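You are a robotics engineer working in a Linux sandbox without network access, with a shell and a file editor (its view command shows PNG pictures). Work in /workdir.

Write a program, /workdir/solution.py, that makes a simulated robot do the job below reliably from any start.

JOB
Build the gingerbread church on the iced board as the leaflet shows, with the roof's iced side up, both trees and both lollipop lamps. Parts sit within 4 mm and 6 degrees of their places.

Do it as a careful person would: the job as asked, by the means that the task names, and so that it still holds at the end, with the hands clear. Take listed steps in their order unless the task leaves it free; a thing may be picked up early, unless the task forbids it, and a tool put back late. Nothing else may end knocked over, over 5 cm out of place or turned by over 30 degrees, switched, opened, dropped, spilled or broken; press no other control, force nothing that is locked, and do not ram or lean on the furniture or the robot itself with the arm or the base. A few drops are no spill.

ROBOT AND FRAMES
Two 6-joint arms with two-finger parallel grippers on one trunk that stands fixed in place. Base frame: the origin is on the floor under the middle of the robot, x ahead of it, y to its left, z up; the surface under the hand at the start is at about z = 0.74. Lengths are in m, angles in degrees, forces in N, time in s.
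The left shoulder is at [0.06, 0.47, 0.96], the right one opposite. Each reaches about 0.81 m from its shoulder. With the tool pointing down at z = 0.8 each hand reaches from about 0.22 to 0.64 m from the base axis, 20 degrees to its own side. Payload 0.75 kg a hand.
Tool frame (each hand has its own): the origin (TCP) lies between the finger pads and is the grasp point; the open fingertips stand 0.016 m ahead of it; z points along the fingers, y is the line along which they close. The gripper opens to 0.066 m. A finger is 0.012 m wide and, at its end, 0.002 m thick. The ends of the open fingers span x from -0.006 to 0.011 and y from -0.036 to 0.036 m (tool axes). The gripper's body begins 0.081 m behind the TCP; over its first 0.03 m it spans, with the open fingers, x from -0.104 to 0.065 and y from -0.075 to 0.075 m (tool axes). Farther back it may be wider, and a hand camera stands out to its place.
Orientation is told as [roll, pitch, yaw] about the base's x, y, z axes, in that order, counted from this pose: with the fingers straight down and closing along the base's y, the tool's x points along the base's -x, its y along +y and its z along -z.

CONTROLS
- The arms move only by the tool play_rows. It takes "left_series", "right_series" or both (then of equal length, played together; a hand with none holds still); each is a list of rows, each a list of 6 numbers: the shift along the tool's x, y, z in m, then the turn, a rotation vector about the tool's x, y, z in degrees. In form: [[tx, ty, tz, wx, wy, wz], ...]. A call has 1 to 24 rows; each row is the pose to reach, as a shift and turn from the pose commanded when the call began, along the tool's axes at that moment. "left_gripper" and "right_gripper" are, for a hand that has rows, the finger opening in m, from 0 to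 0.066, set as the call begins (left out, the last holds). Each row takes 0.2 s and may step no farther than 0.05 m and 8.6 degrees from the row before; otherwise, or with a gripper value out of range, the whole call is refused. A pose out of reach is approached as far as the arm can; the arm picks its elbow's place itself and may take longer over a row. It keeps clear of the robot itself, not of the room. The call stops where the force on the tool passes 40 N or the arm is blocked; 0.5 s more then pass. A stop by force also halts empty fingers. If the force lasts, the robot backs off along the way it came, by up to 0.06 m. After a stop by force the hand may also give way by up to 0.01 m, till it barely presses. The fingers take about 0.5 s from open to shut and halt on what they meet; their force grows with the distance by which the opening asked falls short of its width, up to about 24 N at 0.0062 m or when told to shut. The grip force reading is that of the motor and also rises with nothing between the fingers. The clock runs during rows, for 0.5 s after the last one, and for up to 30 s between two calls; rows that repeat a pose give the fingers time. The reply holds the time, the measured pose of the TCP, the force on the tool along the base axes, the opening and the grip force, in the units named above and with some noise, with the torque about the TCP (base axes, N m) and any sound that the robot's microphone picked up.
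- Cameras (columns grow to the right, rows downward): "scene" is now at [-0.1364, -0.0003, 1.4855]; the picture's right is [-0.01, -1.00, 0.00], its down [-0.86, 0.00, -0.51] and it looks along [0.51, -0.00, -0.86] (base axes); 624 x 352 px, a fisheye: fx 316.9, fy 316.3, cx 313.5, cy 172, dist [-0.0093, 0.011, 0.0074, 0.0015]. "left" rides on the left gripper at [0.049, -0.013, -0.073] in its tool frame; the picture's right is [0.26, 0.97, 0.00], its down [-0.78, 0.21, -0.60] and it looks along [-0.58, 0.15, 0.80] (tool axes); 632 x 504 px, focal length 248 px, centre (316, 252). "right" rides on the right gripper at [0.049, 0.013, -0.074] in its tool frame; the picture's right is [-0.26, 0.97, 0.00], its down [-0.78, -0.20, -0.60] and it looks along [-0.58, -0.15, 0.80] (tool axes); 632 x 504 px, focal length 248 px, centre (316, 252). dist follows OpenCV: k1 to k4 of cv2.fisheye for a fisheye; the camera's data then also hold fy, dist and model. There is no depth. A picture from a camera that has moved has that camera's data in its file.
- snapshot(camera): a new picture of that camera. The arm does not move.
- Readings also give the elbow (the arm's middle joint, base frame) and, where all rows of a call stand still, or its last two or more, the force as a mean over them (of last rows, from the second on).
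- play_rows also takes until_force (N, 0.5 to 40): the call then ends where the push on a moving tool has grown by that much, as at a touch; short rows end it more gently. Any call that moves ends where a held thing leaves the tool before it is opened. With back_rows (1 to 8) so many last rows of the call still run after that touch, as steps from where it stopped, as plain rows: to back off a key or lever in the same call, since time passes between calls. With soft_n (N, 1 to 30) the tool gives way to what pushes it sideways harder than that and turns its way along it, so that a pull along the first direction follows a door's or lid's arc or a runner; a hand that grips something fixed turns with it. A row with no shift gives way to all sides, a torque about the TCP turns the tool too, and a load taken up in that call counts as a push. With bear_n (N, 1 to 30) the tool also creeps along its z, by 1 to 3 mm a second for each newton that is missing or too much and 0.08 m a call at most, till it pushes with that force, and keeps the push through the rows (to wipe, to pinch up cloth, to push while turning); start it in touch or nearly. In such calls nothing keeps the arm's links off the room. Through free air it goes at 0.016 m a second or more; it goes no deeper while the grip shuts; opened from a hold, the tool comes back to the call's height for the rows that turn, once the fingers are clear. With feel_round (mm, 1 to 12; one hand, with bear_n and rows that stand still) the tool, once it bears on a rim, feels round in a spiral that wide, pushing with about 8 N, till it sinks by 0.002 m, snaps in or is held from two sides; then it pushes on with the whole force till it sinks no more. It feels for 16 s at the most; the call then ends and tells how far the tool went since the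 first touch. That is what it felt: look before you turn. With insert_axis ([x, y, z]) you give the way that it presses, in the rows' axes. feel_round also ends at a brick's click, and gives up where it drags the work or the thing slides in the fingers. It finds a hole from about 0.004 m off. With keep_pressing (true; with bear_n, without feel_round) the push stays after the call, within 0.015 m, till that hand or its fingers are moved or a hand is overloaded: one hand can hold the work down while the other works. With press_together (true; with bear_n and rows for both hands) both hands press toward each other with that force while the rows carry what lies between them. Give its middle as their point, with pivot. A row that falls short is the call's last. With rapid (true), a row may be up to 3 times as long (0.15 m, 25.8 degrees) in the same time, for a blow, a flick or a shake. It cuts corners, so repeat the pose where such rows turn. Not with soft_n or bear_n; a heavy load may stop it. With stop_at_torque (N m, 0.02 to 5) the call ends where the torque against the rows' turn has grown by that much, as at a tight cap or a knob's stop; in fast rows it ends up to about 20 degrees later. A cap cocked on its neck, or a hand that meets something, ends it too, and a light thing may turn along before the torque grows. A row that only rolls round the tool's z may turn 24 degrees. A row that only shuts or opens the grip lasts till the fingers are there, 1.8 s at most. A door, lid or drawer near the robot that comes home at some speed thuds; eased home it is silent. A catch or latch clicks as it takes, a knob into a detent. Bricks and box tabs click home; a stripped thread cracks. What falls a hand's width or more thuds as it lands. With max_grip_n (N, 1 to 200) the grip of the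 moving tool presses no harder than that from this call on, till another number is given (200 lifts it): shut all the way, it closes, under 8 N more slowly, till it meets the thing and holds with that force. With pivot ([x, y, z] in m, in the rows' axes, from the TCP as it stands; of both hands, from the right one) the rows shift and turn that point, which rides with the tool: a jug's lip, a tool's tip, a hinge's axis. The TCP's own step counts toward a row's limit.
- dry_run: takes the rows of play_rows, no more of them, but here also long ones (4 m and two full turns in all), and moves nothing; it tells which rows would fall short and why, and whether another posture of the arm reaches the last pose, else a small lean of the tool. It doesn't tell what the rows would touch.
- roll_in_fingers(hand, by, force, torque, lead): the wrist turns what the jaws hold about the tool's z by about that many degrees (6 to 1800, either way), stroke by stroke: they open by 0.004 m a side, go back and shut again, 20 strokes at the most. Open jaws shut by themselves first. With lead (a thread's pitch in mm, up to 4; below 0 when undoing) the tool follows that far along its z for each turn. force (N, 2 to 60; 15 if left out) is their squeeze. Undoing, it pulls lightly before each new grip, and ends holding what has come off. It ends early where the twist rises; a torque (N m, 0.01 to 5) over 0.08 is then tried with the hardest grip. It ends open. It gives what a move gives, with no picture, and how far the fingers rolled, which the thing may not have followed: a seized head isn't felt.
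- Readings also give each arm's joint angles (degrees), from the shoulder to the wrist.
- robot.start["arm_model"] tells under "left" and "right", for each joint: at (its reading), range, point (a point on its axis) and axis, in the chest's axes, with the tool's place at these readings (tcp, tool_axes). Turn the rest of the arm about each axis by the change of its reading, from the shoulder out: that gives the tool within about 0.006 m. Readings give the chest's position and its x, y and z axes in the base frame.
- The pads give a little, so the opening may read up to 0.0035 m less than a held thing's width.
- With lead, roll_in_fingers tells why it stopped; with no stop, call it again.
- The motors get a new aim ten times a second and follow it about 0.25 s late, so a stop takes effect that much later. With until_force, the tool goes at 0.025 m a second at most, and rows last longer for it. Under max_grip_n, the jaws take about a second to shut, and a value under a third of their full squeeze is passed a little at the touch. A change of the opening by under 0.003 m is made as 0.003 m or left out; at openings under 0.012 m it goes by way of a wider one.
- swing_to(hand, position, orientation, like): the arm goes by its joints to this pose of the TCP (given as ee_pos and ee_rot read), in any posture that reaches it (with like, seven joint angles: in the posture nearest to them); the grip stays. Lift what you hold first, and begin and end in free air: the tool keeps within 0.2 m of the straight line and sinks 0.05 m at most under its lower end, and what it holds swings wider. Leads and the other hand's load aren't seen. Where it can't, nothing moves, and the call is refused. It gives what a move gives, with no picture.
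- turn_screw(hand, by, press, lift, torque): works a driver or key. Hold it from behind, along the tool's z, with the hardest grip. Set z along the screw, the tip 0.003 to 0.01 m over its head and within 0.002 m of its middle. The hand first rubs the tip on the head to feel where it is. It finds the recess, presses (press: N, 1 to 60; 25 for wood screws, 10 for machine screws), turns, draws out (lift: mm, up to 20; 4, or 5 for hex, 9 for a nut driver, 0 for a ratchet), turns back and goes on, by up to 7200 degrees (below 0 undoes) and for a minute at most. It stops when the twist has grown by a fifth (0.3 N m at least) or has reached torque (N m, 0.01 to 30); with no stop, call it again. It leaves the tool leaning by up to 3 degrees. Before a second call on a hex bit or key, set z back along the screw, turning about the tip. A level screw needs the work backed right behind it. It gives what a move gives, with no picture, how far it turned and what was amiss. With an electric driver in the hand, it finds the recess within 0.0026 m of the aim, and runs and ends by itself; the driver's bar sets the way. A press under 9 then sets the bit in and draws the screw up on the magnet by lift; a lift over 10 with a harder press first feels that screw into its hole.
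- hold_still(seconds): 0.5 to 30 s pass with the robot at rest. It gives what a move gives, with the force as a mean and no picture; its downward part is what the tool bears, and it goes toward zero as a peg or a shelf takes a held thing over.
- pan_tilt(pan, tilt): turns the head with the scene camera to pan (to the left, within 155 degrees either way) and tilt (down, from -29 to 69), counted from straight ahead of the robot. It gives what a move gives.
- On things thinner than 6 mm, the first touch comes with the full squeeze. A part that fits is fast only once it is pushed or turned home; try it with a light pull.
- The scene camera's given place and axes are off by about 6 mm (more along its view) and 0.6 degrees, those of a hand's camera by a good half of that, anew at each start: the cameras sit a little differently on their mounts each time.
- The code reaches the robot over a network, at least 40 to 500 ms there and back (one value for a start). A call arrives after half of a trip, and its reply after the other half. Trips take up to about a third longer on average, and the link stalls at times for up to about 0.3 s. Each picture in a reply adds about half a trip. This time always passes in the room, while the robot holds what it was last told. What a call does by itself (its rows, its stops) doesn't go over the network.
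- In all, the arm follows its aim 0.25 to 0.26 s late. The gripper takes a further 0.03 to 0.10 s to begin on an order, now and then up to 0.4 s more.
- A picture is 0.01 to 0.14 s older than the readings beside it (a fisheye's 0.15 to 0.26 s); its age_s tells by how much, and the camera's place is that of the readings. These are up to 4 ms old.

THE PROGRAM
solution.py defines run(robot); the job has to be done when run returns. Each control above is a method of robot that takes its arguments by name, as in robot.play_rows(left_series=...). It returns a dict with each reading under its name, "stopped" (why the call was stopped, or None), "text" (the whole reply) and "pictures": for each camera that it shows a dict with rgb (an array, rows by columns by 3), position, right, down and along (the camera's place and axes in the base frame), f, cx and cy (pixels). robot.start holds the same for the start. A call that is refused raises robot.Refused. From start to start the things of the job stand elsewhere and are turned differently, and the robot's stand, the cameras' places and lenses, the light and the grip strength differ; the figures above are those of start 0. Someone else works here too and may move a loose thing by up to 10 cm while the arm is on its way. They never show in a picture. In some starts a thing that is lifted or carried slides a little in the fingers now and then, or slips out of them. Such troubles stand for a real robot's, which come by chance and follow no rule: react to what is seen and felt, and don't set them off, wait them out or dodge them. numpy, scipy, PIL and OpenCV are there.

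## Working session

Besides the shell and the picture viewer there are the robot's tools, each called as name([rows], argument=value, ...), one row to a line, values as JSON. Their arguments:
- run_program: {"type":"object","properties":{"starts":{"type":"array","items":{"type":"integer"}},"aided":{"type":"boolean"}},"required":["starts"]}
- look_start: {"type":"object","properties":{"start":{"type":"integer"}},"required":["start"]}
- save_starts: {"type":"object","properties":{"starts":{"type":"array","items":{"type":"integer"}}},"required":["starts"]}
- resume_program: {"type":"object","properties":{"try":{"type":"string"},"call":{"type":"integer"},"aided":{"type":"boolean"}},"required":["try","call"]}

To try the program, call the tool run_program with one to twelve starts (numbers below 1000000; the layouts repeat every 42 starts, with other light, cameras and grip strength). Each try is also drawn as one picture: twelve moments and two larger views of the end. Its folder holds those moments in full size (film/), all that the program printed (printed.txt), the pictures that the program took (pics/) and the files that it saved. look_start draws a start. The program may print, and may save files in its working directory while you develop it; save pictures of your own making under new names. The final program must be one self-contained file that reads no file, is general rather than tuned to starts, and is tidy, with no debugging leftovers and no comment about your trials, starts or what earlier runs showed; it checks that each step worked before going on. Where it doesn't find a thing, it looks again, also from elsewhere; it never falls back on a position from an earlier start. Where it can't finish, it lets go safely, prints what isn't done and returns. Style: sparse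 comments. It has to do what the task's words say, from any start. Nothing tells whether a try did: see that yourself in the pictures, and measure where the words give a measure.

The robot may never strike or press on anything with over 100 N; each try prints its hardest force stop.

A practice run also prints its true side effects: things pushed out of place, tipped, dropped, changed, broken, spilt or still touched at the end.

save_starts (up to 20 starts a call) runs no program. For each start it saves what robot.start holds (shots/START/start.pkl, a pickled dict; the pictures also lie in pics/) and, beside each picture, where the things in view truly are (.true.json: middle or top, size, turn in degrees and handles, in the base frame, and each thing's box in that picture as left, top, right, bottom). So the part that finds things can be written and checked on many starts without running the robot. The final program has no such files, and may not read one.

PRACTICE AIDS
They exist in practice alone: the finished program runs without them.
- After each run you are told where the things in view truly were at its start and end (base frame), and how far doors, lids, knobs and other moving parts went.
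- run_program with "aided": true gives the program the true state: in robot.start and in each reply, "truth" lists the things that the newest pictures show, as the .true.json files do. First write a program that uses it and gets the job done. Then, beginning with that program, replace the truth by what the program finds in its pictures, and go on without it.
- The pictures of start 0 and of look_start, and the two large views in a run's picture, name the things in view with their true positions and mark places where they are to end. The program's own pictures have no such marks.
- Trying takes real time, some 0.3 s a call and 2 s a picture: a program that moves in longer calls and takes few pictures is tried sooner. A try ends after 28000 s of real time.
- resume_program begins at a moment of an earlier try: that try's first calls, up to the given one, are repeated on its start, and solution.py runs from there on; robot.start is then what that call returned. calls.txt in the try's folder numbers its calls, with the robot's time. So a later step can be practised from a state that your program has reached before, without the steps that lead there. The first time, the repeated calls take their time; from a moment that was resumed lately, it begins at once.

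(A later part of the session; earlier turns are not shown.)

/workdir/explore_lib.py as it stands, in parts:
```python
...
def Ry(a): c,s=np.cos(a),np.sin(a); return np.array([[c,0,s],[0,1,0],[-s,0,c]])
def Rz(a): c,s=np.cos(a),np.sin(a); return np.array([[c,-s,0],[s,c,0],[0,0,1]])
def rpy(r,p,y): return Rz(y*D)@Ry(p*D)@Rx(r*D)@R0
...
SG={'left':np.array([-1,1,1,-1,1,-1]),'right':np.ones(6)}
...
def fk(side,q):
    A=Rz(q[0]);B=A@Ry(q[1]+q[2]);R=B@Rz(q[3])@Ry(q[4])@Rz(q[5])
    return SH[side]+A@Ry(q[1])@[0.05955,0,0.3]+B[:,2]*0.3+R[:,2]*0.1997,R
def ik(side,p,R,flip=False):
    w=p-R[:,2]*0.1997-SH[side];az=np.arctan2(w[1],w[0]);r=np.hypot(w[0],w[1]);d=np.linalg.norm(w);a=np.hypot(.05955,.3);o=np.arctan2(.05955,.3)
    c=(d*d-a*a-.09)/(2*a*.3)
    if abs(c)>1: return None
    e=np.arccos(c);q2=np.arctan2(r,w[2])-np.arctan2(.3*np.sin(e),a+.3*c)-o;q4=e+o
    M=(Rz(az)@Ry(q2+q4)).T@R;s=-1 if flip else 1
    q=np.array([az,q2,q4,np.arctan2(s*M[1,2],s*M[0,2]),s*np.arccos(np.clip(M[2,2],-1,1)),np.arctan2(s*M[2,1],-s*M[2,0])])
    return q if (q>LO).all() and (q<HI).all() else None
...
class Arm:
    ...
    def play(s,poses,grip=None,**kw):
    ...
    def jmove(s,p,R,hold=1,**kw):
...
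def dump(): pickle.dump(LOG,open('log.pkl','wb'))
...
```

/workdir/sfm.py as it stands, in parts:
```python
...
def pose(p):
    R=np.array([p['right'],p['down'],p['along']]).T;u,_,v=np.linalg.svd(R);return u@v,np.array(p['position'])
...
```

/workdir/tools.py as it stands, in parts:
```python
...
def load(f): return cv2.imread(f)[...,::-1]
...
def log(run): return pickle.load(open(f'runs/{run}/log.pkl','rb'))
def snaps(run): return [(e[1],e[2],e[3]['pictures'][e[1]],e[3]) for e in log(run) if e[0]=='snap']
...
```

```bash
cd /workdir; cat > errfit.py <<'EOF'
from tools import *;from explore_lib import *;from sfm import pose
from scipy.optimize import least_squares
np.set_printoptions(suppress=True,linewidth=200,precision=2)
run='006_start35'
S=snaps(run)[:45];T,X=pickle.load(open('tmp/sfm_%s.pkl'%run,'rb'))
L=log(run);Q=[];CM=[];dirs=[]
last={}
for e in L:
    if e[0]=='move': last[e[1]]=e
    else:
        m=last[e[1]];r=m[3];side=e[1]
        Q.append(ik(side,np.array(r[side+'_ee_pos']),rpy(*r[side+'_ee_rot'])));CM.append(ik(side,*m[2][-1]))
mount={}
for side in ('left','right'):
    ids=[i for i in range(45) if S[i][0]==side];A=[]
    for i in ids:
        p,R=fk(side,Q[i]);Rc,C=pose(S[i][2]);A.append(np.r_[R.T@(C-p),Rot.from_matrix(R.T@Rc).as_rotvec()])
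    A=np.array(A);print(side,A.mean(0)*1000,A.std(0)*1000);mount[side]=(A.mean(0)[:3],Rot.from_rotvec(A.mean(0)[3:]).as_matrix())
    for i in ids:
        Rc,C=pose(S[i][2]);R=Rc@mount[side][1].T;Q[i]=ik(side,C-R@mount[side][0],R)
def grav(side,q):
    def h(q):
        A=Rz(q[0]);B=A@Ry(q[1]+q[2]);R=B@Rz(q[3])@Ry(q[4])@Rz(q[5]);e=A@Ry(q[1])@[0.06,0,0.3];w=e+B[:,2]*.3
        return 9.81*(0.8*e[2]*.7+0.75*(e+B[:,2]*.16)[2]+0.9*(w+R@[0.0,0,0.1])[2])
    return np.array([-(h(q+np.eye(6)[k]*1e-4)-h(q))/1e-4 for k in range(6)])
G=[grav(S[i][0],Q[i]) for i in range(45)]
skip=(20,23,41,31)
def res(x,mode,full=False):
    o=[];Rw=Rot.from_rotvec(x[:3]).as_matrix()
    for i in range(45):
        if i in skip: continue
        side=S[i][0];y=x[7:37] if side=='left' else x[37:67]
        q=Q[i]+y[:6]
        if 'g' in mode: q=q+y[12:18]*G[i]
        if 'b' in mode: q=q+y[18:24]*np.tanh(G[i]/0.05)
        if 'd' in mode: q=q+y[24:30]*np.tanh((CM[i]-Q[i])/0.001)
        if 's' in mode: q=q+y[24:30]*Q[i]
        p,R=fk(side,q);C=p+R@(mount[side][0]+y[6:9]);Rc=R@Rot.from_rotvec(y[9:12]).as_matrix()@mount[side][1]
        c0=np.array([0.4,0.1,0.75]);Ct=Rw@(T[i][1]-c0)*(1+x[6])+c0+x[3:6];Rt=Rw@T[i][0]
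        o.append(np.r_[(Ct-C)*1000,Rot.from_matrix(Rt@Rc.T).as_rotvec()*300])
    if full: return np.array(o)
    return np.r_[np.ravel(o),x*10]
for mode in ('','g','b','d','gb','gbd','gs','gbs'):
    r=least_squares(res,np.zeros(67),args=(mode,));o=res(r.x,mode,True)
    print('mode',mode,'rms mm',o[:,:3].std(0),'deg',o[:,3:].std(0)/300/D,'world',r.x[:3]/D,r.x[3:7]*1000)
    if mode in('','g','gb','gbd'):
      for y in (r.x[7:37],r.x[37:67]): print('   off',y[:6]/D,'cam',y[6:9]*1000,y[9:12]/D,'g',y[12:18]/D,'b',y[18:24]/D,'d',y[24:]/D)
print(np.array([np.r_[(CM[i]-Q[i])/D,G[i]] for i in range(0,45,2)]))
EOF
python3 errfit.py
```

```text
left [  48.53  -13.19  -74.16 -544.13 -419.04 1263.9 ] [0.27 0.26 0.18 0.99 0.67 0.5 ]
right [  48.14   12.56  -73.74 -447.65 -582.61 1758.3 ] [0.18 0.25 0.19 0.73 0.73 0.59]
mode  rms mm [0.38 0.36 0.56] deg [0.05 0.06 0.04] world [-0.25 -0.19 -0.05] [ 3.51 -2.43 -3.5  -6.24]
   off [ 0.21  0.1  -0.16 -1.83 -1.1   1.07] cam [-1.15 -0.05  6.21] [-0.01  0.04  1.07] g [-0. -0. -0.  0. -0.  0.] b [ 0.  0.  0. -0. -0. -0.] d [ 0.  0.  0.  0. -0.  0.]
   off [ 0.15  0.52 -0.42 -2.24  1.53  0.2 ] cam [-3.64 -1.51  4.52] [ 0.35 -0.4   0.21] g [0. 0. 0. 0. 0. 0.] b [0. 0. 0. 0. 0. 0.] d [0. 0. 0. 0. 0. 0.]
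mode g rms mm [0.38 0.33 0.55] deg [0.05 0.06 0.03] world [-0.24 -0.18 -0.02] [ 3.55 -2.17 -3.8  -6.46]
   off [ 0.23  0.11 -0.22 -1.83 -1.12  1.07] cam [-1.13 -0.05  6.32] [-0.01  0.03  1.07] g [-0.    0.    0.03  0.09 -0.04  0.  ] b [ 0.  0. -0.  0.  0. -0.] d [ 0.  0.  0. -0. -0.  0.]
   off [ 0.17  0.7  -0.44 -2.24  1.55  0.21] cam [-3.68 -1.66  4.77] [ 0.34 -0.42  0.21] g [ 0.   -0.02 -0.01  0.24 -0.06  0.  ] b [0. 0. 0. 0. 0. 0.] d [0. 0. 0. 0. 0. 0.]
mode b rms mm [0.38 0.34 0.57] deg [0.05 0.06 0.03] world [-0.26 -0.19 -0.04] [ 3.53 -2.44 -3.61 -6.21]
mode d rms mm [0.36 0.35 0.55] deg [0.05 0.06 0.04] world [-0.24 -0.18 -0.04] [ 3.5  -2.24 -3.56 -6.21]
mode gb rms mm [0.37 0.33 0.55] deg [0.05 0.06 0.03] world [-0.24 -0.19 -0.02] [ 3.57 -2.14 -3.73 -6.5 ]
   off [ 0.23  0.05 -0.11 -1.83 -1.12  1.07] cam [-1.11 -0.05  6.32] [-0.02  0.03  1.07] g [-0.    0.    0.03  0.07 -0.03 -0.  ] b [ 0.    0.05 -0.11  0.   -0.01 -0.  ] d [ 0.  0. -0. -0. -0.  0.]
   off [ 0.18  0.34 -0.24 -2.26  1.55  0.21] cam [-3.67 -1.71  4.77] [ 0.35 -0.4   0.21] g [-0.   -0.02 -0.   -0.17  0.1  -0.  ] b [-0.    0.34 -0.24  0.1  -0.07  0.  ] d [0. 0. 0. 0. 0. 0.]
mode gbd rms mm [0.34 0.34 0.52] deg [0.05 0.06 0.03] world [-0.21 -0.17 -0.01] [ 3.42 -1.9  -3.9  -6.51]
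   off [ 0.24  0.03 -0.11 -1.82 -1.13  1.06] cam [-1.15 -0.08  6.19] [-0.02  0.03  1.06] g [ 0.    0.    0.03  0.08 -0.03  0.  ] b [-0.    0.03 -0.11  0.01 -0.01 -0.  ] d [0.01 0.01 0.02 0.03 0.   0.  ]
   off [ 0.19  0.25 -0.29 -2.24  1.54  0.22] cam [-3.65 -1.64  4.9 ] [ 0.32 -0.43  0.22] g [ 0.   -0.02  0.02  0.25  0.22  0.  ] b [-0.    0.25 -0.29  0.04 -0.08  0.  ] d [ 0.    0.24  0.05 -0.06 -0.02  0.  ]
mode gs rms mm [0.31 0.3  0.51] deg [0.06 0.05 0.04] world [-0.23 -0.16 -0.03] [ 3.88 -2.54 -3.93 -5.63]
mode gbs rms mm [0.31 0.3  0.51] deg [0.06 0.05 0.04] world [-0.23 -0.16 -0.03] [ 3.86 -2.52 -3.89 -5.74]
[[ 0.04  0.42 -0.22 -0.31  0.35  0.49 -0.    7.58  3.57 -0.    0.02 -0.  ]
 [ 0.01  0.02  0.61 -0.01 -0.24  0.24 -0.    7.87  3.22  0.02  0.09 -0.  ]
 [-0.01  0.07  0.51 -0.19 -0.21 -0.25 -0.    7.8   3.2  -0.01  0.1  -0.  ]
 [ 0.12  0.24  0.51 -0.16 -0.69 -0.04 -0.    8.93  3.66  0.01  0.24 -0.  ]
 [-0.32  0.73  0.28 -0.01 -0.37 -0.39 -0.    5.02  2.18 -0.27 -0.39 -0.  ]
 [ 0.04  0.27  0.61  0.17 -0.94 -0.4  -0.    6.95  2.77 -0.38 -0.27 -0.  ]
 [-0.32  0.18  0.85  0.54 -0.45 -0.37 -0.    6.82  2.84 -0.39 -0.28 -0.  ]
 [ 0.36  0.04  1.07  0.75 -0.57 -0.52 -0.    7.48  2.97 -0.4  -0.24 -0.  ]
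 [-0.28 -0.1  -0.21  1.19 -0.25 -0.84 -0.    6.35  2.94  0.41 -0.24 -0.  ]
 [ 0.32 -0.27 -0.25  0.9   0.19 -0.84 -0.    5.48  1.94  0.28 -0.57 -0.  ]
 [ 0.07  0.87 -0.    0.33  0.07  0.23 -0.    2.32  2.47 -0.29 -0.26 -0.  ]
 [ 0.82  0.07  0.54  0.11  0.05  0.89 -0.    3.37  2.8  -0.01  0.1  -0.  ]
 [ 0.24  0.    0.49  0.5  -0.06  0.27 -0.    3.08  3.66 -0.    0.1  -0.  ]
 [-0.48  0.2   0.08  0.91  0.3  -1.09 -0.    2.5   3.11  0.01  0.1  -0.  ]
 [-0.33 -0.17  0.51  0.   -0.1  -0.34 -0.    8.93  4.01  0.12  0.51 -0.  ]
 [-0.1  -0.1   0.54 -0.87 -0.1   0.72 -0.    9.11  3.8   0.09  0.42 -0.  ]
 [ 0.36  0.42  0.24 -1.13 -0.57  0.7  -0.    6.09  3.3  -0.31  0.02 -0.  ]
 [ 0.52  0.66  0.05 -1.98 -0.73  2.06 -0.    5.07  2.66 -0.2  -0.06 -0.  ]
 [-0.14  0.5   0.71 -0.63 -0.44  0.63 -0.    6.18  3.55  0.08  0.22 -0.  ]
 [ 0.07  0.49  0.82  0.15 -0.25 -0.06 -0.    7.63  3.16  0.02  0.1  -0.  ]
 [-0.96  0.4   0.7  -1.11 -0.8   0.19 -0.    2.45  2.26  0.17 -0.44 -0.  ]
 [-0.17  0.88  0.32  0.75 -0.46 -0.34 -0.    2.6   2.82  0.15 -0.09 -0.  ]
 [-0.39  0.73 -0.06  0.43 -0.12 -0.36 -0.    8.75  3.94  0.    0.39 -0.  ]]
```

```bash
cd /workdir
cat > exp.py <<'EOF'
def run(robot):
    L=Arm(robot,'left');out=[]
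    L.jmove([0.42,0.2,0.92],rpy(0,-15,-20),hold=5)
    q0=ik('left',L.p,L.R)
    def rec(tag,q,r):
        out.append((tag,r['clock'],q.copy(),ik('left',np.array(r['left_ee_pos']),rpy(*r['left_ee_rot'])),r['left_ft_force'],r['left_torque'],r['left_joint angles']))
    for i in range(6): rec('hold',q0,robot.hold_still(seconds=[.5,.5,1,2,4,8][i]))
    for d in list(np.arange(0.25,3.01,0.25))+list(np.arange(2.75,-3.01,-0.25))+list(np.arange(-2.75,0.01,0.25)):
        q=q0+d*D;rec('ramp',q,L.play([fk('left',q)]))
    for d in (3,0,-3,0):
        q=q0+d*D*np.array([1,1,1,1.5,1.5,1.5]);L.jmove(*fk('left',q),hold=0);rec('step',q,L.last)
        for i in range(4): rec('hold',q,robot.hold_still(seconds=[.5,.5,1,3][i]))
    for a in (1.5,0.8,0.4,0.2):
        q=q0+D*(1 if a in (1.5,0.4) else -1)
        rec('pre',q,L.play([fk('left',q)]*3))
        rec('dither',q0,L.play([fk('left',q0+a*D*(-1)**(i//2)*(1-i/12)) for i in range(13)]))
    pickle.dump(out,open('out.pkl','wb'))
EOF
cat explore_lib.py exp.py > solution.py
```

```text
(no output)
```

run_program(starts=[35])

```text
start 35: the program crashed; ended at 94 s after 77 calls; force stops 0; side effects: none; picture: runs/007_start35/film.png
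truly, at the start (base frame, m): iced cake board middle [0.409, 0.14, 0.751], turned -90.0 degrees; gingerbread gable middle [0.46, 0.53, 0.804], turned 0.0 degrees; nave wall middle [0.46, 0.396, 0.781], turned 0.0 degrees; roof panel middle [0.29, 0.53, 0.785], turned 0.0 degrees; tower wall middle [0.482, -0.058, 0.81], turned -1.0 degrees; tower wall middle [0.481, -0.192, 0.81], turned -1.0 degrees; cookie tree half middle [0.367, -0.057, 0.779], turned -1.0 degrees; cookie tree half middle [0.366, -0.191, 0.785], turned -1.0 degrees; lollipop middle [0.25, 0.33, 0.782], turned -90.0 degrees; gingerbread gable middle [0.46, 0.464, 0.804], turned 0.0 degrees; nave wall middle [0.46, 0.33, 0.781], turned 0.0 degrees; roof panel middle [0.29, 0.464, 0.785], turned 0.0 degrees; tower wall middle [0.481, -0.124, 0.81], turned -1.0 degrees; tower wall middle [0.48, -0.258, 0.81], turned -1.0 degrees; cookie tree half middle [0.366, -0.123, 0.779], turned -1.0 degrees; cookie tree half middle [0.365, -0.257, 0.785], turned -1.0 degrees
truly, at the end (base frame, m): iced cake board middle [0.409, 0.14, 0.751], turned -90.0 degrees; gingerbread gable middle [0.46, 0.53, 0.804], turned 0.0 degrees; nave wall middle [0.46, 0.396, 0.781], turned 0.0 degrees; roof panel middle [0.29, 0.53, 0.785], turned 0.0 degrees; tower wall middle [0.482, -0.058, 0.81], turned -1.0 degrees; tower wall middle [0.481, -0.192, 0.81], turned -1.0 degrees; cookie tree half middle [0.367, -0.057, 0.779], turned -1.0 degrees; cookie tree half middle [0.366, -0.191, 0.785], turned -1.0 degrees; lollipop middle [0.25, 0.33, 0.782], turned -90.0 degrees; gingerbread gable middle [0.46, 0.464, 0.804], turned 0.0 degrees; nave wall middle [0.46, 0.33, 0.781], turned 0.0 degrees; roof panel middle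 [0.29, 0.464, 0.785], turned 0.0 degrees; tower wall middle [0.481, -0.124, 0.81], turned -1.0 degrees; tower wall middle [0.48, -0.258, 0.81], turned -1.0 degrees; cookie tree half middle [0.366, -0.123, 0.779], turned -1.0 degrees; cookie tree half middle [0.365, -0.257, 0.785], turned -1.0 degrees
Traceback (most recent call last):
  File "solution.py", line 86, in run
    rec('dither',q0,L.play([fk('left',q0+a*D*(-1)**(i//2)*(1-i/12)) for i in range(13)]))
                    ~~~~~~^^^^^^^^^^^^^^^^^^^^^^^^^^^^^^^^^^^^^^^^^^^^^^^^^^^^^^^^^^^^^^
  File "solution.py", line 38, in play
    s.last=s.robot.play_rows(**a,**kw)
           ~~~~~~~~~~~~~~~~~^^^^^^^^^^
Refused: row 3 steps farther than a row can; nothing moved
```

```bash
cd /workdir; python3 -c "
import pickle,glob,numpy as np
np.set_printoptions(suppress=True,linewidth=200,precision=2)
o=pickle.load(open(sorted(glob.glob('runs/*/out.pkl'))[-1],'rb'));q0=o[0][2]
print(np.degrees(q0))
for t,c,q,m,f,tq,j in o: print(t,c,np.degrees(q-q0)[0].round(2),np.degrees(m-q0),np.degrees(q-m),f)
"
```

```text
Traceback (most recent call last):
  File "<string>", line 4, in <module>
    o=pickle.load(open(sorted(glob.glob('runs/*/out.pkl'))[-1],'rb'));q0=o[0][2]
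                       ~~~~~~~~~~~~~~~~~~~~~~~~~~~~~~~~~~~^^^^
IndexError: list index out of range
```

```bash
cd /workdir; sed -i 's/for a in (1.5,0.8,0.4,0.2)/for a in (1.0,0.8,0.4,0.2)/; s/1 if a in (1.5,0.4)/1 if a in (1.0,0.4)/' exp.py; cat explore_lib.py exp.py > solution.py
```

```text
(no output)
```

run_program(starts=[35], aided=true)

```text
start 35: the program ran to its end; ended at 110 s after 83 calls; force stops 0; side effects: none; picture: runs/008_start35/film.png
truly, at the start (base frame, m): iced cake board middle [0.409, 0.14, 0.751], turned -90.0 degrees; gingerbread gable middle [0.46, 0.53, 0.804], turned 0.0 degrees; nave wall middle [0.46, 0.396, 0.781], turned 0.0 degrees; roof panel middle [0.29, 0.53, 0.785], turned 0.0 degrees; tower wall middle [0.482, -0.058, 0.81], turned -1.0 degrees; tower wall middle [0.481, -0.192, 0.81], turned -1.0 degrees; cookie tree half middle [0.367, -0.057, 0.779], turned -1.0 degrees; cookie tree half middle [0.366, -0.191, 0.785], turned -1.0 degrees; lollipop middle [0.25, 0.33, 0.782], turned -90.0 degrees; gingerbread gable middle [0.46, 0.464, 0.804], turned 0.0 degrees; nave wall middle [0.46, 0.33, 0.781], turned 0.0 degrees; roof panel middle [0.29, 0.464, 0.785], turned 0.0 degrees; tower wall middle [0.481, -0.124, 0.81], turned -1.0 degrees; tower wall middle [0.48, -0.258, 0.81], turned -1.0 degrees; cookie tree half middle [0.366, -0.123, 0.779], turned -1.0 degrees; cookie tree half middle [0.365, -0.257, 0.785], turned -1.0 degrees
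truly, at the end (base frame, m): iced cake board middle [0.409, 0.14, 0.751], turned -90.0 degrees; gingerbread gable middle [0.46, 0.53, 0.804], turned 0.0 degrees; nave wall middle [0.46, 0.396, 0.781], turned 0.0 degrees; roof panel middle [0.29, 0.53, 0.785], turned 0.0 degrees; tower wall middle [0.482, -0.058, 0.81], turned -1.0 degrees; tower wall middle [0.481, -0.192, 0.81], turned -1.0 degrees; cookie tree half middle [0.367, -0.057, 0.779], turned -1.0 degrees; cookie tree half middle [0.366, -0.191, 0.785], turned -1.0 degrees; lollipop middle [0.25, 0.33, 0.782], turned -90.0 degrees; gingerbread gable middle [0.46, 0.464, 0.804], turned 0.0 degrees; nave wall middle [0.46, 0.33, 0.781], turned 0.0 degrees; roof panel middle [0.29, 0.464, 0.785], turned 0.0 degrees; tower wall middle [0.481, -0.124, 0.81], turned -1.0 degrees; tower wall middle [0.48, -0.258, 0.81], turned -1.0 degrees; cookie tree half middle [0.366, -0.123, 0.779], turned -1.0 degrees; cookie tree half middle [0.365, -0.257, 0.785], turned -1.0 degrees
```

```bash
cd /workdir; python3 -c "
import pickle,glob,numpy as np
np.set_printoptions(suppress=True,linewidth=200,precision=2)
o=pickle.load(open(sorted(glob.glob('runs/*/out.pkl'))[-1],'rb'));q0=o[0][2]
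print(np.degrees(q0))
for t,c,q,m,f,tq,j in o: print(t,c,np.degrees(q-q0)[0].round(2),np.degrees(q-m),f)
"
```

```text
[-39.01  13.52 101.08   6.2   51.35 -22.29]
hold 3.6 0.0 [-0.01  0.56 -0.04 -0.12 -0.35  0.6 ] [1.8, -1.0, 2.2]
hold 4.7 0.0 [-0.02  0.53 -0.02 -0.07 -0.43  0.56] [0.7, 0.1, 2.0]
hold 6.3 0.0 [ 0.01  0.53 -0.14 -0.08 -0.31  0.61] [0.3, -0.7, 3.0]
hold 8.8 0.0 [ 0.06  0.46 -0.09 -0.17 -0.44  0.71] [-0.6, 0.8, 2.0]
hold 13.4 0.0 [ 0.06  0.44 -0.17 -0.15 -0.33  0.6 ] [-0.3, 0.9, 1.5]
hold 22.0 0.0 [ 0.13  0.39 -0.2  -0.21 -0.38  0.63] [0.4, 1.6, 1.7]
ramp 22.9 0.25 [ 0.36  0.41  0.07  0.1  -0.11  0.55] [-1.4, 0.4, 1.3]
ramp 23.6 0.5 [ 0.61  0.37 -0.01 -0.41  0.31  0.84] [0.1, -1.0, 1.7]
ramp 24.4 0.75 [ 0.41  0.17  0.23 -0.2   0.19  0.41] [0.4, -2.0, 1.1]
ramp 25.1 1.0 [ 0.15  0.21  0.25  0.12  0.28 -0.04] [-0.7, -0.1, 0.6]
ramp 25.9 1.25 [ 0.29  0.13  0.25  0.16 -0.12  0.15] [-1.0, 0.5, 0.6]
ramp 26.7 1.5 [0.29 0.31 0.11 0.18 0.33 0.23] [0.1, -0.7, 1.3]
ramp 27.4 1.75 [0.32 0.23 0.33 0.19 0.15 0.32] [0.9, -0.3, 2.6]
ramp 28.2 2.0 [ 0.33  0.03  0.42  0.08 -0.12  0.36] [-1.2, 0.1, 1.3]
ramp 29.0 2.25 [ 0.36  0.19  0.29  0.17 -0.15  0.39] [-1.1, 0.2, 1.4]
ramp 29.8 2.5 [0.29 0.38 0.06 0.19 0.29 0.5 ] [0.7, -1.8, 2.2]
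ramp 30.5 2.75 [0.44 0.39 0.18 0.12 0.2  0.64] [-0.4, -0.3, 2.0]
ramp 31.3 3.0 [0.46 0.43 0.38 0.17 0.06 0.66] [-0.8, -1.4, 1.5]
ramp 32.2 2.75 [ 0.21  0.03  0.16  0.01 -0.56  0.22] [-2.9, 1.1, 0.3]
ramp 33.0 2.5 [ 0.   -0.22 -0.09  0.02 -0.22 -0.08] [0.3, -0.5, -1.2]
ramp 33.7 2.25 [-0.25 -0.44 -0.29  0.06 -0.38 -0.31] [-1.7, 1.9, -2.5]
ramp 34.5 2.0 [-0.25 -0.77 -0.04  0.05 -0.5  -0.27] [-1.6, 2.5, -1.5]
ramp 35.3 1.75 [-0.3  -0.94 -0.14  0.03 -0.53 -0.06] [0.0, 1.3, -2.2]
ramp 36.0 1.5 [-0.26 -1.14  0.04 -0.15 -0.64  0.02] [0.0, 0.4, -2.6]
ramp 36.8 1.25 [-0.26 -0.99 -0.13 -0.09 -0.45  0.03] [1.6, -0.1, -2.8]
ramp 37.6 1.0 [-0.27 -1.12 -0.08 -0.09 -0.33 -0.05] [1.2, 0.0, -3.1]
ramp 38.3 0.75 [-0.24 -1.01 -0.04 -0.19 -0.57  0.05] [0.6, 0.6, -3.8]
ramp 39.1 0.5 [-0.29 -1.01 -0.05 -0.39 -0.47  0.14] [1.9, 0.1, -2.9]
ramp 39.8 0.25 [-0.46 -1.   -0.01  0.09 -0.73 -0.14] [0.9, 0.1, -3.8]
ramp 40.6 0.0 [-0.4  -1.02 -0.06  0.06 -0.61 -0.24] [0.4, 0.8, -4.0]
ramp 41.5 -0.25 [-0.17 -1.01  0.13 -0.19 -0.82  0.11] [0.2, 0.1, -1.6]
ramp 42.3 -0.5 [-0.31 -0.86 -0.07 -0.3  -0.61  0.04] [0.5, -0.6, -2.9]
ramp 43.0 -0.75 [-0.22 -1.04 -0.17 -0.47 -0.29  0.23] [1.6, -1.6, -2.9]
ramp 43.8 -1.0 [-0.3  -1.07 -0.08 -0.27 -0.63  0.1 ] [0.7, 0.0, -4.2]
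ramp 44.6 -1.25 [-0.11 -1.11 -0.09 -0.54 -0.68  0.43] [1.7, 0.8, -3.1]
ramp 45.4 -1.5 [-0.21 -1.05 -0.1  -0.24 -0.75 -0.09] [1.2, -1.1, -2.5]
ramp 46.1 -1.75 [-0.04 -0.96 -0.28 -0.51 -0.62  0.3 ] [-0.3, 0.4, -2.7]
ramp 46.9 -2.0 [-0.22 -0.81 -0.33 -0.25 -0.19  0.07] [2.6, -0.6, -1.8]
ramp 47.7 -2.25 [-0.29 -0.92 -0.52 -0.2  -0.28  0.05] [0.4, 0.0, -2.2]
ramp 48.5 -2.5 [-0.17 -0.88 -0.56 -0.51 -0.23  0.39] [1.5, -0.3, -2.5]
ramp 49.3 -2.75 [-0.37 -0.99 -0.25 -0.32 -0.67  0.11] [-0.6, -0.3, -3.8]
ramp 50.1 -3.0 [-0.3  -0.8  -0.55 -0.21 -0.39 -0.26] [1.9, -0.1, -2.6]
ramp 50.9 -2.75 [-0.06 -0.61 -0.12 -0.33 -0.36  0.5 ] [-0.3, 0.6, -2.5]
ramp 51.6 -2.5 [ 0.2  -0.33  0.08 -0.16 -0.19  0.26] [0.7, -2.5, 0.4]
ramp 52.4 -2.25 [ 0.2  -0.06  0.25  0.14  0.1   0.15] [2.1, -2.6, 1.8]
ramp 53.2 -2.0 [0.16 0.17 0.19 0.39 0.09 0.01] [1.6, -2.3, 1.0]
ramp 54.0 -1.75 [ 0.43  0.44  0.1  -0.13  0.04  0.44] [0.8, -1.3, 2.0]
ramp 54.7 -1.5 [ 0.24  0.32  0.23  0.11 -0.36  0.11] [-1.7, 1.3, 0.5]
ramp 55.5 -1.25 [0.27 0.49 0.02 0.29 0.07 0.06] [1.0, -0.4, 2.5]
ramp 56.2 -1.0 [0.35 0.37 0.3  0.08 0.05 0.2 ] [-0.1, -1.8, 3.3]
ramp 57.0 -0.75 [0.29 0.27 0.34 0.13 0.02 0.16] [0.4, -0.5, 1.6]
ramp 57.8 -0.5 [ 0.33  0.45  0.14 -0.16  0.28  0.32] [-0.3, -0.4, 2.0]
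ramp 58.5 -0.25 [ 0.34  0.38  0.26 -0.06  0.05  0.19] [1.2, -1.8, 2.3]
ramp 59.3 0.0 [ 0.42  0.43  0.28  0.14 -0.03  0.16] [-1.3, -1.3, 2.3]
step 60.3 3.0 [ 0.3   0.06  1.1   0.42 -0.37  0.44] [0.4, -1.8, 1.6]
hold 61.3 3.0 [ 0.25 -0.03  0.95  0.35 -0.5   0.02] [1.1, -0.6, 1.5]
hold 62.4 3.0 [ 0.23 -0.02  0.91  0.35 -0.47  0.  ] [1.6, -0.9, 1.9]
hold 64.0 3.0 [ 0.22 -0.    0.82  0.34 -0.39  0.01] [0.3, -1.0, 2.0]
hold 67.5 3.0 [ 0.24 -0.04  0.77  0.25 -0.43  0.08] [-0.3, -0.8, 0.7]
step 68.5 0.0 [-0.17 -1.14 -0.41 -0.15 -0.18 -0.34] [1.3, 0.8, -2.3]
hold 69.6 0.0 [-0.13 -1.11 -0.34 -0.02 -0.14 -0.19] [1.1, 0.0, -2.6]
hold 70.6 0.0 [-0.11 -1.06 -0.36 -0.07 -0.09 -0.14] [1.4, -1.3, -2.7]
hold 72.2 0.0 [-0.12 -1.01 -0.34  0.01 -0.02 -0.21] [0.7, 1.0, -2.0]
hold 75.8 0.0 [-0.08 -0.94 -0.23 -0.03 -0.11 -0.16] [0.2, -0.7, -2.4]
step 76.7 -3.0 [-0.19 -0.89 -0.89 -0.57 -0.19  0.23] [-0.6, 0.2, -3.2]
hold 77.8 -3.0 [-0.22 -0.84 -0.84 -0.48 -0.16  0.13] [0.1, 0.1, -2.3]
hold 78.9 -3.0 [-0.21 -0.79 -0.87 -0.48 -0.05  0.21] [0.2, -0.2, -3.3]
hold 80.5 -3.0 [-0.11 -0.75 -0.82 -0.59 -0.05  0.37] [-0.8, 0.0, -2.3]
hold 84.0 -3.0 [-0.12 -0.72 -0.66 -0.52 -0.11  0.29] [0.4, -0.6, -2.4]
step 85.0 0.0 [ 0.3   0.6   0.05 -0.    0.2   0.72] [0.8, -1.0, 0.8]
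hold 86.0 0.0 [ 0.36  0.59 -0.14 -0.19  0.24  0.82] [0.5, -2.1, 2.0]
hold 87.1 0.0 [ 0.34  0.57 -0.13 -0.13  0.16  0.75] [0.3, -1.1, 2.5]
hold 88.7 0.0 [ 0.33  0.57 -0.19 -0.14  0.22  0.76] [0.4, -0.2, 1.8]
hold 92.2 0.0 [ 0.33  0.53 -0.26 -0.21  0.2   0.81] [-0.1, 0.5, 1.1]
pre 93.4 1.0 [0.28 0.48 0.18 0.01 0.04 0.03] [-0.4, -0.3, 2.9]
dither 96.6 0.0 [-0.01 -0.12 -0.23 -0.19 -0.13  0.14] [-1.8, 1.7, -1.5]
pre 97.7 -1.0 [-0.55 -0.87 -0.63  0.16 -0.15 -0.77] [0.0, -0.2, -3.0]
dither 100.9 0.0 [ 0.17 -0.49  0.12  0.04 -0.15  0.17] [-1.0, 0.4, -0.8]
pre 102.1 1.0 [ 0.42  0.5   0.23  0.09 -0.02  0.6 ] [-0.1, -0.6, 1.6]
dither 105.2 0.0 [ 0.12 -0.5   0.09 -0.13  0.04  0.14] [3.5, -2.3, 0.3]
pre 106.4 -1.0 [-0.33 -1.36  0.18 -0.38 -0.75 -0.04] [-0.6, 0.1, -2.5]
dither 109.6 0.0 [-0.11 -0.32  0.27 -0.13 -0.11  0.27] [2.9, -1.1, -0.3]
```

```bash
cd /workdir; python3 -c "
import pickle,glob,numpy as np
from explore_lib import *
np.set_printoptions(suppress=True,linewidth=200,precision=2)
o=pickle.load(open(sorted(glob.glob('runs/*/out.pkl'))[-1],'rb'));q0=o[0][2]
for t,c,q,m,f,tq,j in o[:36]+o[54:70]:
    J=np.array(j)[[0,1,3,4,5,6]]*SG['left']
    print(t,np.degrees(q-q0)[0].round(2),(fk('left',q)[0]-fk('left',m)[0])*1000,Rot.from_matrix(fk('left',q)[1]@fk('left',m)[1].T).as_rotvec(degrees=True),q/D-J)
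"
```

```text
hold 0.0 [ 0.5 -1.  -3.9] [ 0.16  0.16 -0.57] [-0.01  0.52 -0.02 -0.1  -0.45  0.61]
hold 0.0 [ 0.7 -1.1 -3.7] [ 0.12  0.06 -0.57] [-0.01  0.52 -0.02 -0.1  -0.45  0.61]
hold 0.0 [ 1.  -1.1 -3.1] [ 0.12  0.06 -0.57] [-0.01  0.52 -0.02 -0.1  -0.45  0.51]
hold 0.0 [ 1.2 -1.1 -2.8] [ 0.   0.  -0.6] [-0.01  0.42 -0.12 -0.1  -0.45  0.51]
hold 0.0 [ 1.3 -1.1 -2.3] [-0.  -0.  -0.5] [ 0.09  0.42 -0.12 -0.1  -0.45  0.51]
hold 0.0 [ 1.8 -1.  -1.7] [-0.12 -0.06 -0.43] [ 0.09  0.32 -0.12 -0.1  -0.45  0.51]
ramp 0.25 [ 1.57  2.64 -3.49] [ 0.43  0.2  -0.22] [ 0.34  0.47  0.03  0.05 -0.1   0.46]
ramp 0.5 [ 1.1   3.9  -3.23] [0.35 0.69 0.01] [ 0.59  0.32  0.08 -0.3   0.25  0.71]
ramp 0.75 [-0.11  3.47 -2.74] [0.32 0.54 0.11] [ 0.44  0.17  0.13 -0.25  0.2   0.46]
ramp 1.0 [-1.07  2.85 -3.11] [0.54 0.51 0.17] [0.19 0.22 0.28 0.1  0.25 0.01]
ramp 1.25 [ 0.63  2.85 -2.23] [0.3  0.12 0.06] [ 0.34  0.07  0.33  0.15 -0.2   0.16]
ramp 1.5 [-0.02  3.55 -3.12] [0.65 0.48 0.02] [0.29 0.32 0.18 0.2  0.25 0.21]
ramp 1.75 [-0.41  4.07 -3.46] [ 0.63  0.45 -0.06] [0.34 0.27 0.33 0.25 0.1  0.26]
ramp 2.0 [-0.15  3.49 -2.26] [ 0.32  0.23 -0.07] [ 0.39  0.02  0.38  0.1  -0.15  0.31]
ramp 2.25 [ 0.68  3.42 -2.72] [ 0.38  0.18 -0.13] [ 0.34  0.17  0.43  0.15 -0.3   0.36]
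ramp 2.5 [ 0.16  3.36 -3.14] [ 0.67  0.47 -0.26] [0.29 0.42 0.08 0.2  0.25 0.41]
ramp 2.75 [ 0.2   4.4  -3.81] [ 0.66  0.57 -0.22] [0.44 0.37 0.23 0.15 0.1  0.56]
ramp 3.0 [-0.3   5.05 -4.94] [ 0.74  0.63 -0.27] [ 0.49  0.42  0.48  0.2  -0.05  0.61]
ramp 2.75 [ 1.5   0.6  -0.81] [-0.21 -0.27 -0.09] [ 0.24  0.07  0.23  0.05 -0.6   0.16]
ramp 2.5 [ 1.26 -0.94  2.16] [-0.33 -0.42  0.05] [-0.01 -0.18 -0.02  0.1  -0.25 -0.19]
ramp 2.25 [ 1.88 -3.68  4.88] [-0.69 -0.91 -0.02] [-0.26 -0.43 -0.17  0.05 -0.4  -0.44]
ramp 2.0 [ 1.25 -3.31  6.14] [-0.82 -1.05 -0.07] [-0.31 -0.68 -0.12  0.1  -0.45 -0.39]
ramp 1.75 [ 1.69 -4.23  8.04] [-0.99 -1.28 -0.32] [-0.36 -0.93 -0.07  0.15 -0.6  -0.14]
ramp 1.5 [ 1.08 -4.05  8.68] [-1.18 -1.27 -0.29] [-0.31 -1.18  0.08 -0.1  -0.65  0.01]
ramp 1.25 [ 1.33 -3.95  8.47] [-1.04 -1.18 -0.3 ] [-0.26 -1.03 -0.07 -0.05 -0.5  -0.04]
ramp 1.0 [ 0.73 -3.65  9.19] [-1.03 -1.14 -0.22] [-0.31 -1.08 -0.02 -0.   -0.35 -0.09]
ramp 0.75 [ 0.99 -3.93  8.36] [-1.15 -1.15 -0.26] [-0.16 -1.03 -0.07 -0.25 -0.6   0.06]
ramp 0.5 [ 0.1  -4.4   8.27] [-1.21 -0.97 -0.3 ] [-0.31 -0.98 -0.02 -0.3  -0.45  0.01]
ramp 0.25 [ 0.57 -4.96  8.41] [-1.08 -1.38 -0.44] [-0.46 -1.03  0.03  0.05 -0.8  -0.14]
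ramp 0.0 [ 0.6 -4.5  8.8] [-1.09 -1.31 -0.25] [-0.41 -0.98 -0.02  0.1  -0.65 -0.39]
ramp -0.25 [ 0.88 -3.33  7.83] [-1.21 -1.19 -0.28] [-0.16 -1.03  0.13 -0.15 -0.9   0.06]
ramp -0.5 [ 0.22 -4.54  7.69] [-1.2  -1.   -0.28] [-0.31 -0.88 -0.02 -0.3  -0.75  0.01]
ramp -0.75 [ 0.01 -3.94  9.4 ] [-1.24 -0.9  -0.28] [-0.16 -1.03 -0.07 -0.55 -0.4   0.26]
ramp -1.0 [ 0.36 -4.52  9.55] [-1.32 -1.2  -0.35] [-0.31 -1.08 -0.12 -0.3  -0.65  0.11]
ramp -1.25 [ 0.86 -3.99  9.93] [-1.49 -1.15 -0.37] [-0.16 -1.13 -0.07 -0.55 -0.7   0.36]
ramp -1.5 [ 1.01 -4.13  9.75] [-1.44 -1.27 -0.1 ] [-0.21 -1.08 -0.12 -0.2  -0.75 -0.09]
step 3.0 [-2.51  5.91 -5.46] [ 0.81  0.48 -0.4 ] [ 0.29  0.02  1.18  0.5  -0.45  0.41]
hold 3.0 [-1.71  4.51 -4.06] [ 0.46  0.2  -0.02] [ 0.29  0.02  0.98  0.3  -0.55  0.01]
hold 3.0 [-1.71  4.31 -3.96] [ 0.46  0.2  -0.02] [ 0.29  0.02  0.88  0.3  -0.45  0.01]
hold 3.0 [-1.51  4.11 -3.66] [ 0.46  0.2  -0.02] [ 0.29 -0.08  0.88  0.3  -0.45 -0.09]
hold 3.0 [-1.21  3.71 -3.16] [ 0.33  0.15 -0.03] [ 0.19 -0.08  0.78  0.3  -0.45 -0.09]
step 0.0 [ 1.9 -3.8 11.3] [-1.28 -1.23  0.2 ] [-0.11 -1.18 -0.42 -0.2  -0.25 -0.29]
hold 0.0 [ 1.9 -2.9 10.7] [-1.06 -1.21  0.05] [-0.11 -1.08 -0.32 -0.   -0.15 -0.29]
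hold 0.0 [ 1.8 -2.8 10.3] [-1.03 -1.11  0.05] [-0.11 -1.08 -0.32 -0.   -0.15 -0.29]
hold 0.0 [ 1.6 -2.5  9.8] [-0.9  -1.05  0.08] [-0.11 -0.98 -0.32 -0.   -0.15 -0.29]
hold 0.0 [ 1.4 -2.1  8.7] [-0.87 -0.96  0.08] [-0.11 -0.98 -0.22 -0.   -0.15 -0.29]
step -3.0 [ 1.71 -5.61 13.33] [-1.65 -1.17 -0.22] [-0.21 -0.88 -0.92 -0.5  -0.25  0.11]
hold -3.0 [ 1.41 -5.41 12.53] [-1.53 -1.1  -0.18] [-0.21 -0.88 -0.82 -0.5  -0.15  0.11]
hold -3.0 [ 1.31 -5.21 12.13] [-1.41 -1.02 -0.25] [-0.21 -0.78 -0.82 -0.5  -0.15  0.11]
hold -3.0 [ 1.51 -4.61 11.53] [-1.39 -0.93 -0.25] [-0.21 -0.78 -0.72 -0.5  -0.15  0.21]
hold -3.0 [ 1.11 -4.11 10.33] [-1.27 -0.85 -0.21] [-0.11 -0.78 -0.62 -0.4  -0.15  0.21]
step 0.0 [ 0.4  2.8 -5.2] [ 0.72  0.59 -0.37] [ 0.39  0.62  0.08 -0.    0.15  0.71]
```

```bash
cd /workdir; cat > exp.py <<'EOF'
def run(robot):
    L=Arm(robot,'left');out=[]
    L.jmove([0.42,0.2,0.95],rpy(0,-15,-20),hold=1)
    L.p=np.array([0.42,0.2,0.92]);L.R=rpy(0,-15,-20)
    r=robot.swing_to(hand='left',position=[0.42,0.2,0.92],orientation=[0,-15,-20]);print(r['text'])
    q0=ik('left',L.p,L.R)
    def rec(tag,q,r):
        out.append((tag,r['clock'],q.copy(),ik('left',np.array(r['left_ee_pos']),rpy(*r['left_ee_rot'])),r['left_ft_force'],r['left_torque'],r['left_joint angles']))
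    rec('swing',q0,r)
    for i in range(5): rec('zero',q0,L.play([fk('left',q0)]))
    q=q0.copy()
    for j,st,n in ((4,0.1,20),(0,0.05,25),(1,0.05,25)):
        q[j]+=0.3*D
        for i in range(n):
            q[j]+=st*D;rec('j%d'%j,q,L.play([fk('left',q)]))
    for i in range(8):
        q+=0.25*D;rec('all3',q,L.play([fk('left',q)]*4))
    pickle.dump(out,open('out.pkl','wb'))
EOF
cat explore_lib.py exp.py > solution.py
```

```text
(no output)
```

run_program(starts=[3], aided=true)

```text
start 3: the program ran to its end; ended at 74 s after 85 calls; force stops 0; side effects: none; picture: runs/009_start3/film.png
truly, at the start (base frame, m): iced cake board middle [0.405, 0.03, 0.751], turned -90.0 degrees; gingerbread gable middle [0.46, 0.43, 0.804], turned 0.0 degrees; nave wall middle [0.46, 0.296, 0.781], turned 0.0 degrees; roof panel middle [0.29, 0.43, 0.785], turned 0.0 degrees; tower wall middle [0.506, -0.162, 0.81], turned 5.0 degrees; tower wall middle [0.517, -0.296, 0.81], turned 5.0 degrees; cookie tree half middle [0.391, -0.172, 0.779], turned 5.0 degrees; cookie tree half middle [0.402, -0.306, 0.785], turned 5.0 degrees; lollipop middle [0.267, 0.218, 0.757], turned -19.0 degrees; gingerbread gable middle [0.46, 0.364, 0.804], turned 0.0 degrees; nave wall middle [0.46, 0.23, 0.781], turned 0.0 degrees; roof panel middle [0.29, 0.364, 0.785], turned 0.0 degrees; tower wall middle [0.511, -0.228, 0.81], turned 5.0 degrees; tower wall middle [0.523, -0.362, 0.81], turned 5.0 degrees; cookie tree half middle [0.397, -0.238, 0.779], turned 5.0 degrees; cookie tree half middle [0.408, -0.371, 0.785], turned 5.0 degrees
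truly, at the end (base frame, m): iced cake board middle [0.405, 0.03, 0.751], turned -90.0 degrees; gingerbread gable middle [0.46, 0.43, 0.804], turned 0.0 degrees; nave wall middle [0.46, 0.296, 0.781], turned 0.0 degrees; roof panel middle [0.29, 0.43, 0.785], turned 0.0 degrees; tower wall middle [0.506, -0.162, 0.81], turned 5.0 degrees; tower wall middle [0.517, -0.296, 0.81], turned 5.0 degrees; cookie tree half middle [0.391, -0.172, 0.779], turned 5.0 degrees; cookie tree half middle [0.402, -0.306, 0.785], turned 5.0 degrees; lollipop middle [0.267, 0.218, 0.757], turned -19.0 degrees; gingerbread gable middle [0.46, 0.364, 0.804], turned 0.0 degrees; nave wall middle [0.46, 0.23, 0.781], turned 0.0 degrees; roof panel middle [0.29, 0.364, 0.785], turned 0.0 degrees; tower wall middle [0.511, -0.228, 0.81], turned 5.0 degrees; tower wall middle [0.523, -0.362, 0.81], turned 5.0 degrees; cookie tree half middle [0.397, -0.238, 0.779], turned 5.0 degrees; cookie tree half middle [0.408, -0.371, 0.785], turned 5.0 degrees
clock: 2.5
left_ee_pos: [0.4181, 0.1999, 0.918]
left_ee_rot: [0.1, -14.5, -20.2]
left_ft_force: [1.3, -0.8, 2.1]
left_torque: [0.01, 0.06, -0.01]
left_opening: 0.0661
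left_gripper_force: 0.1
left_joint angles: [39.1, 13.7, 0.0, 101.2, -6.1, 51.7, 22.1]
left_elbow: [0.1601, 0.3889, 1.2369]
right_ee_pos: [0.3198, -0.1495, 1.0381]
right_ee_rot: [-0.8, 0.8, 0.2]
right_ft_force: [0.6, 0.9, 0.2]
right_torque: [-0.04, 0.03, -0.01]
right_opening: 0.0661
right_gripper_force: 0.1
right_joint angles: [50.9, 11.2, 0.0, 79.8, 0.1, 90.2, 50.6]
right_elbow: [0.1329, -0.3801, 1.2431]
chest position: [-0.0, 0.0002, 0.9598]
chest axes: [[1.0, 0.0, 0.0], [0.0, 1.0, 0.0], [0.0, 0.0, 1.0]]
head pan, tilt: [4.4, 32.3]
```

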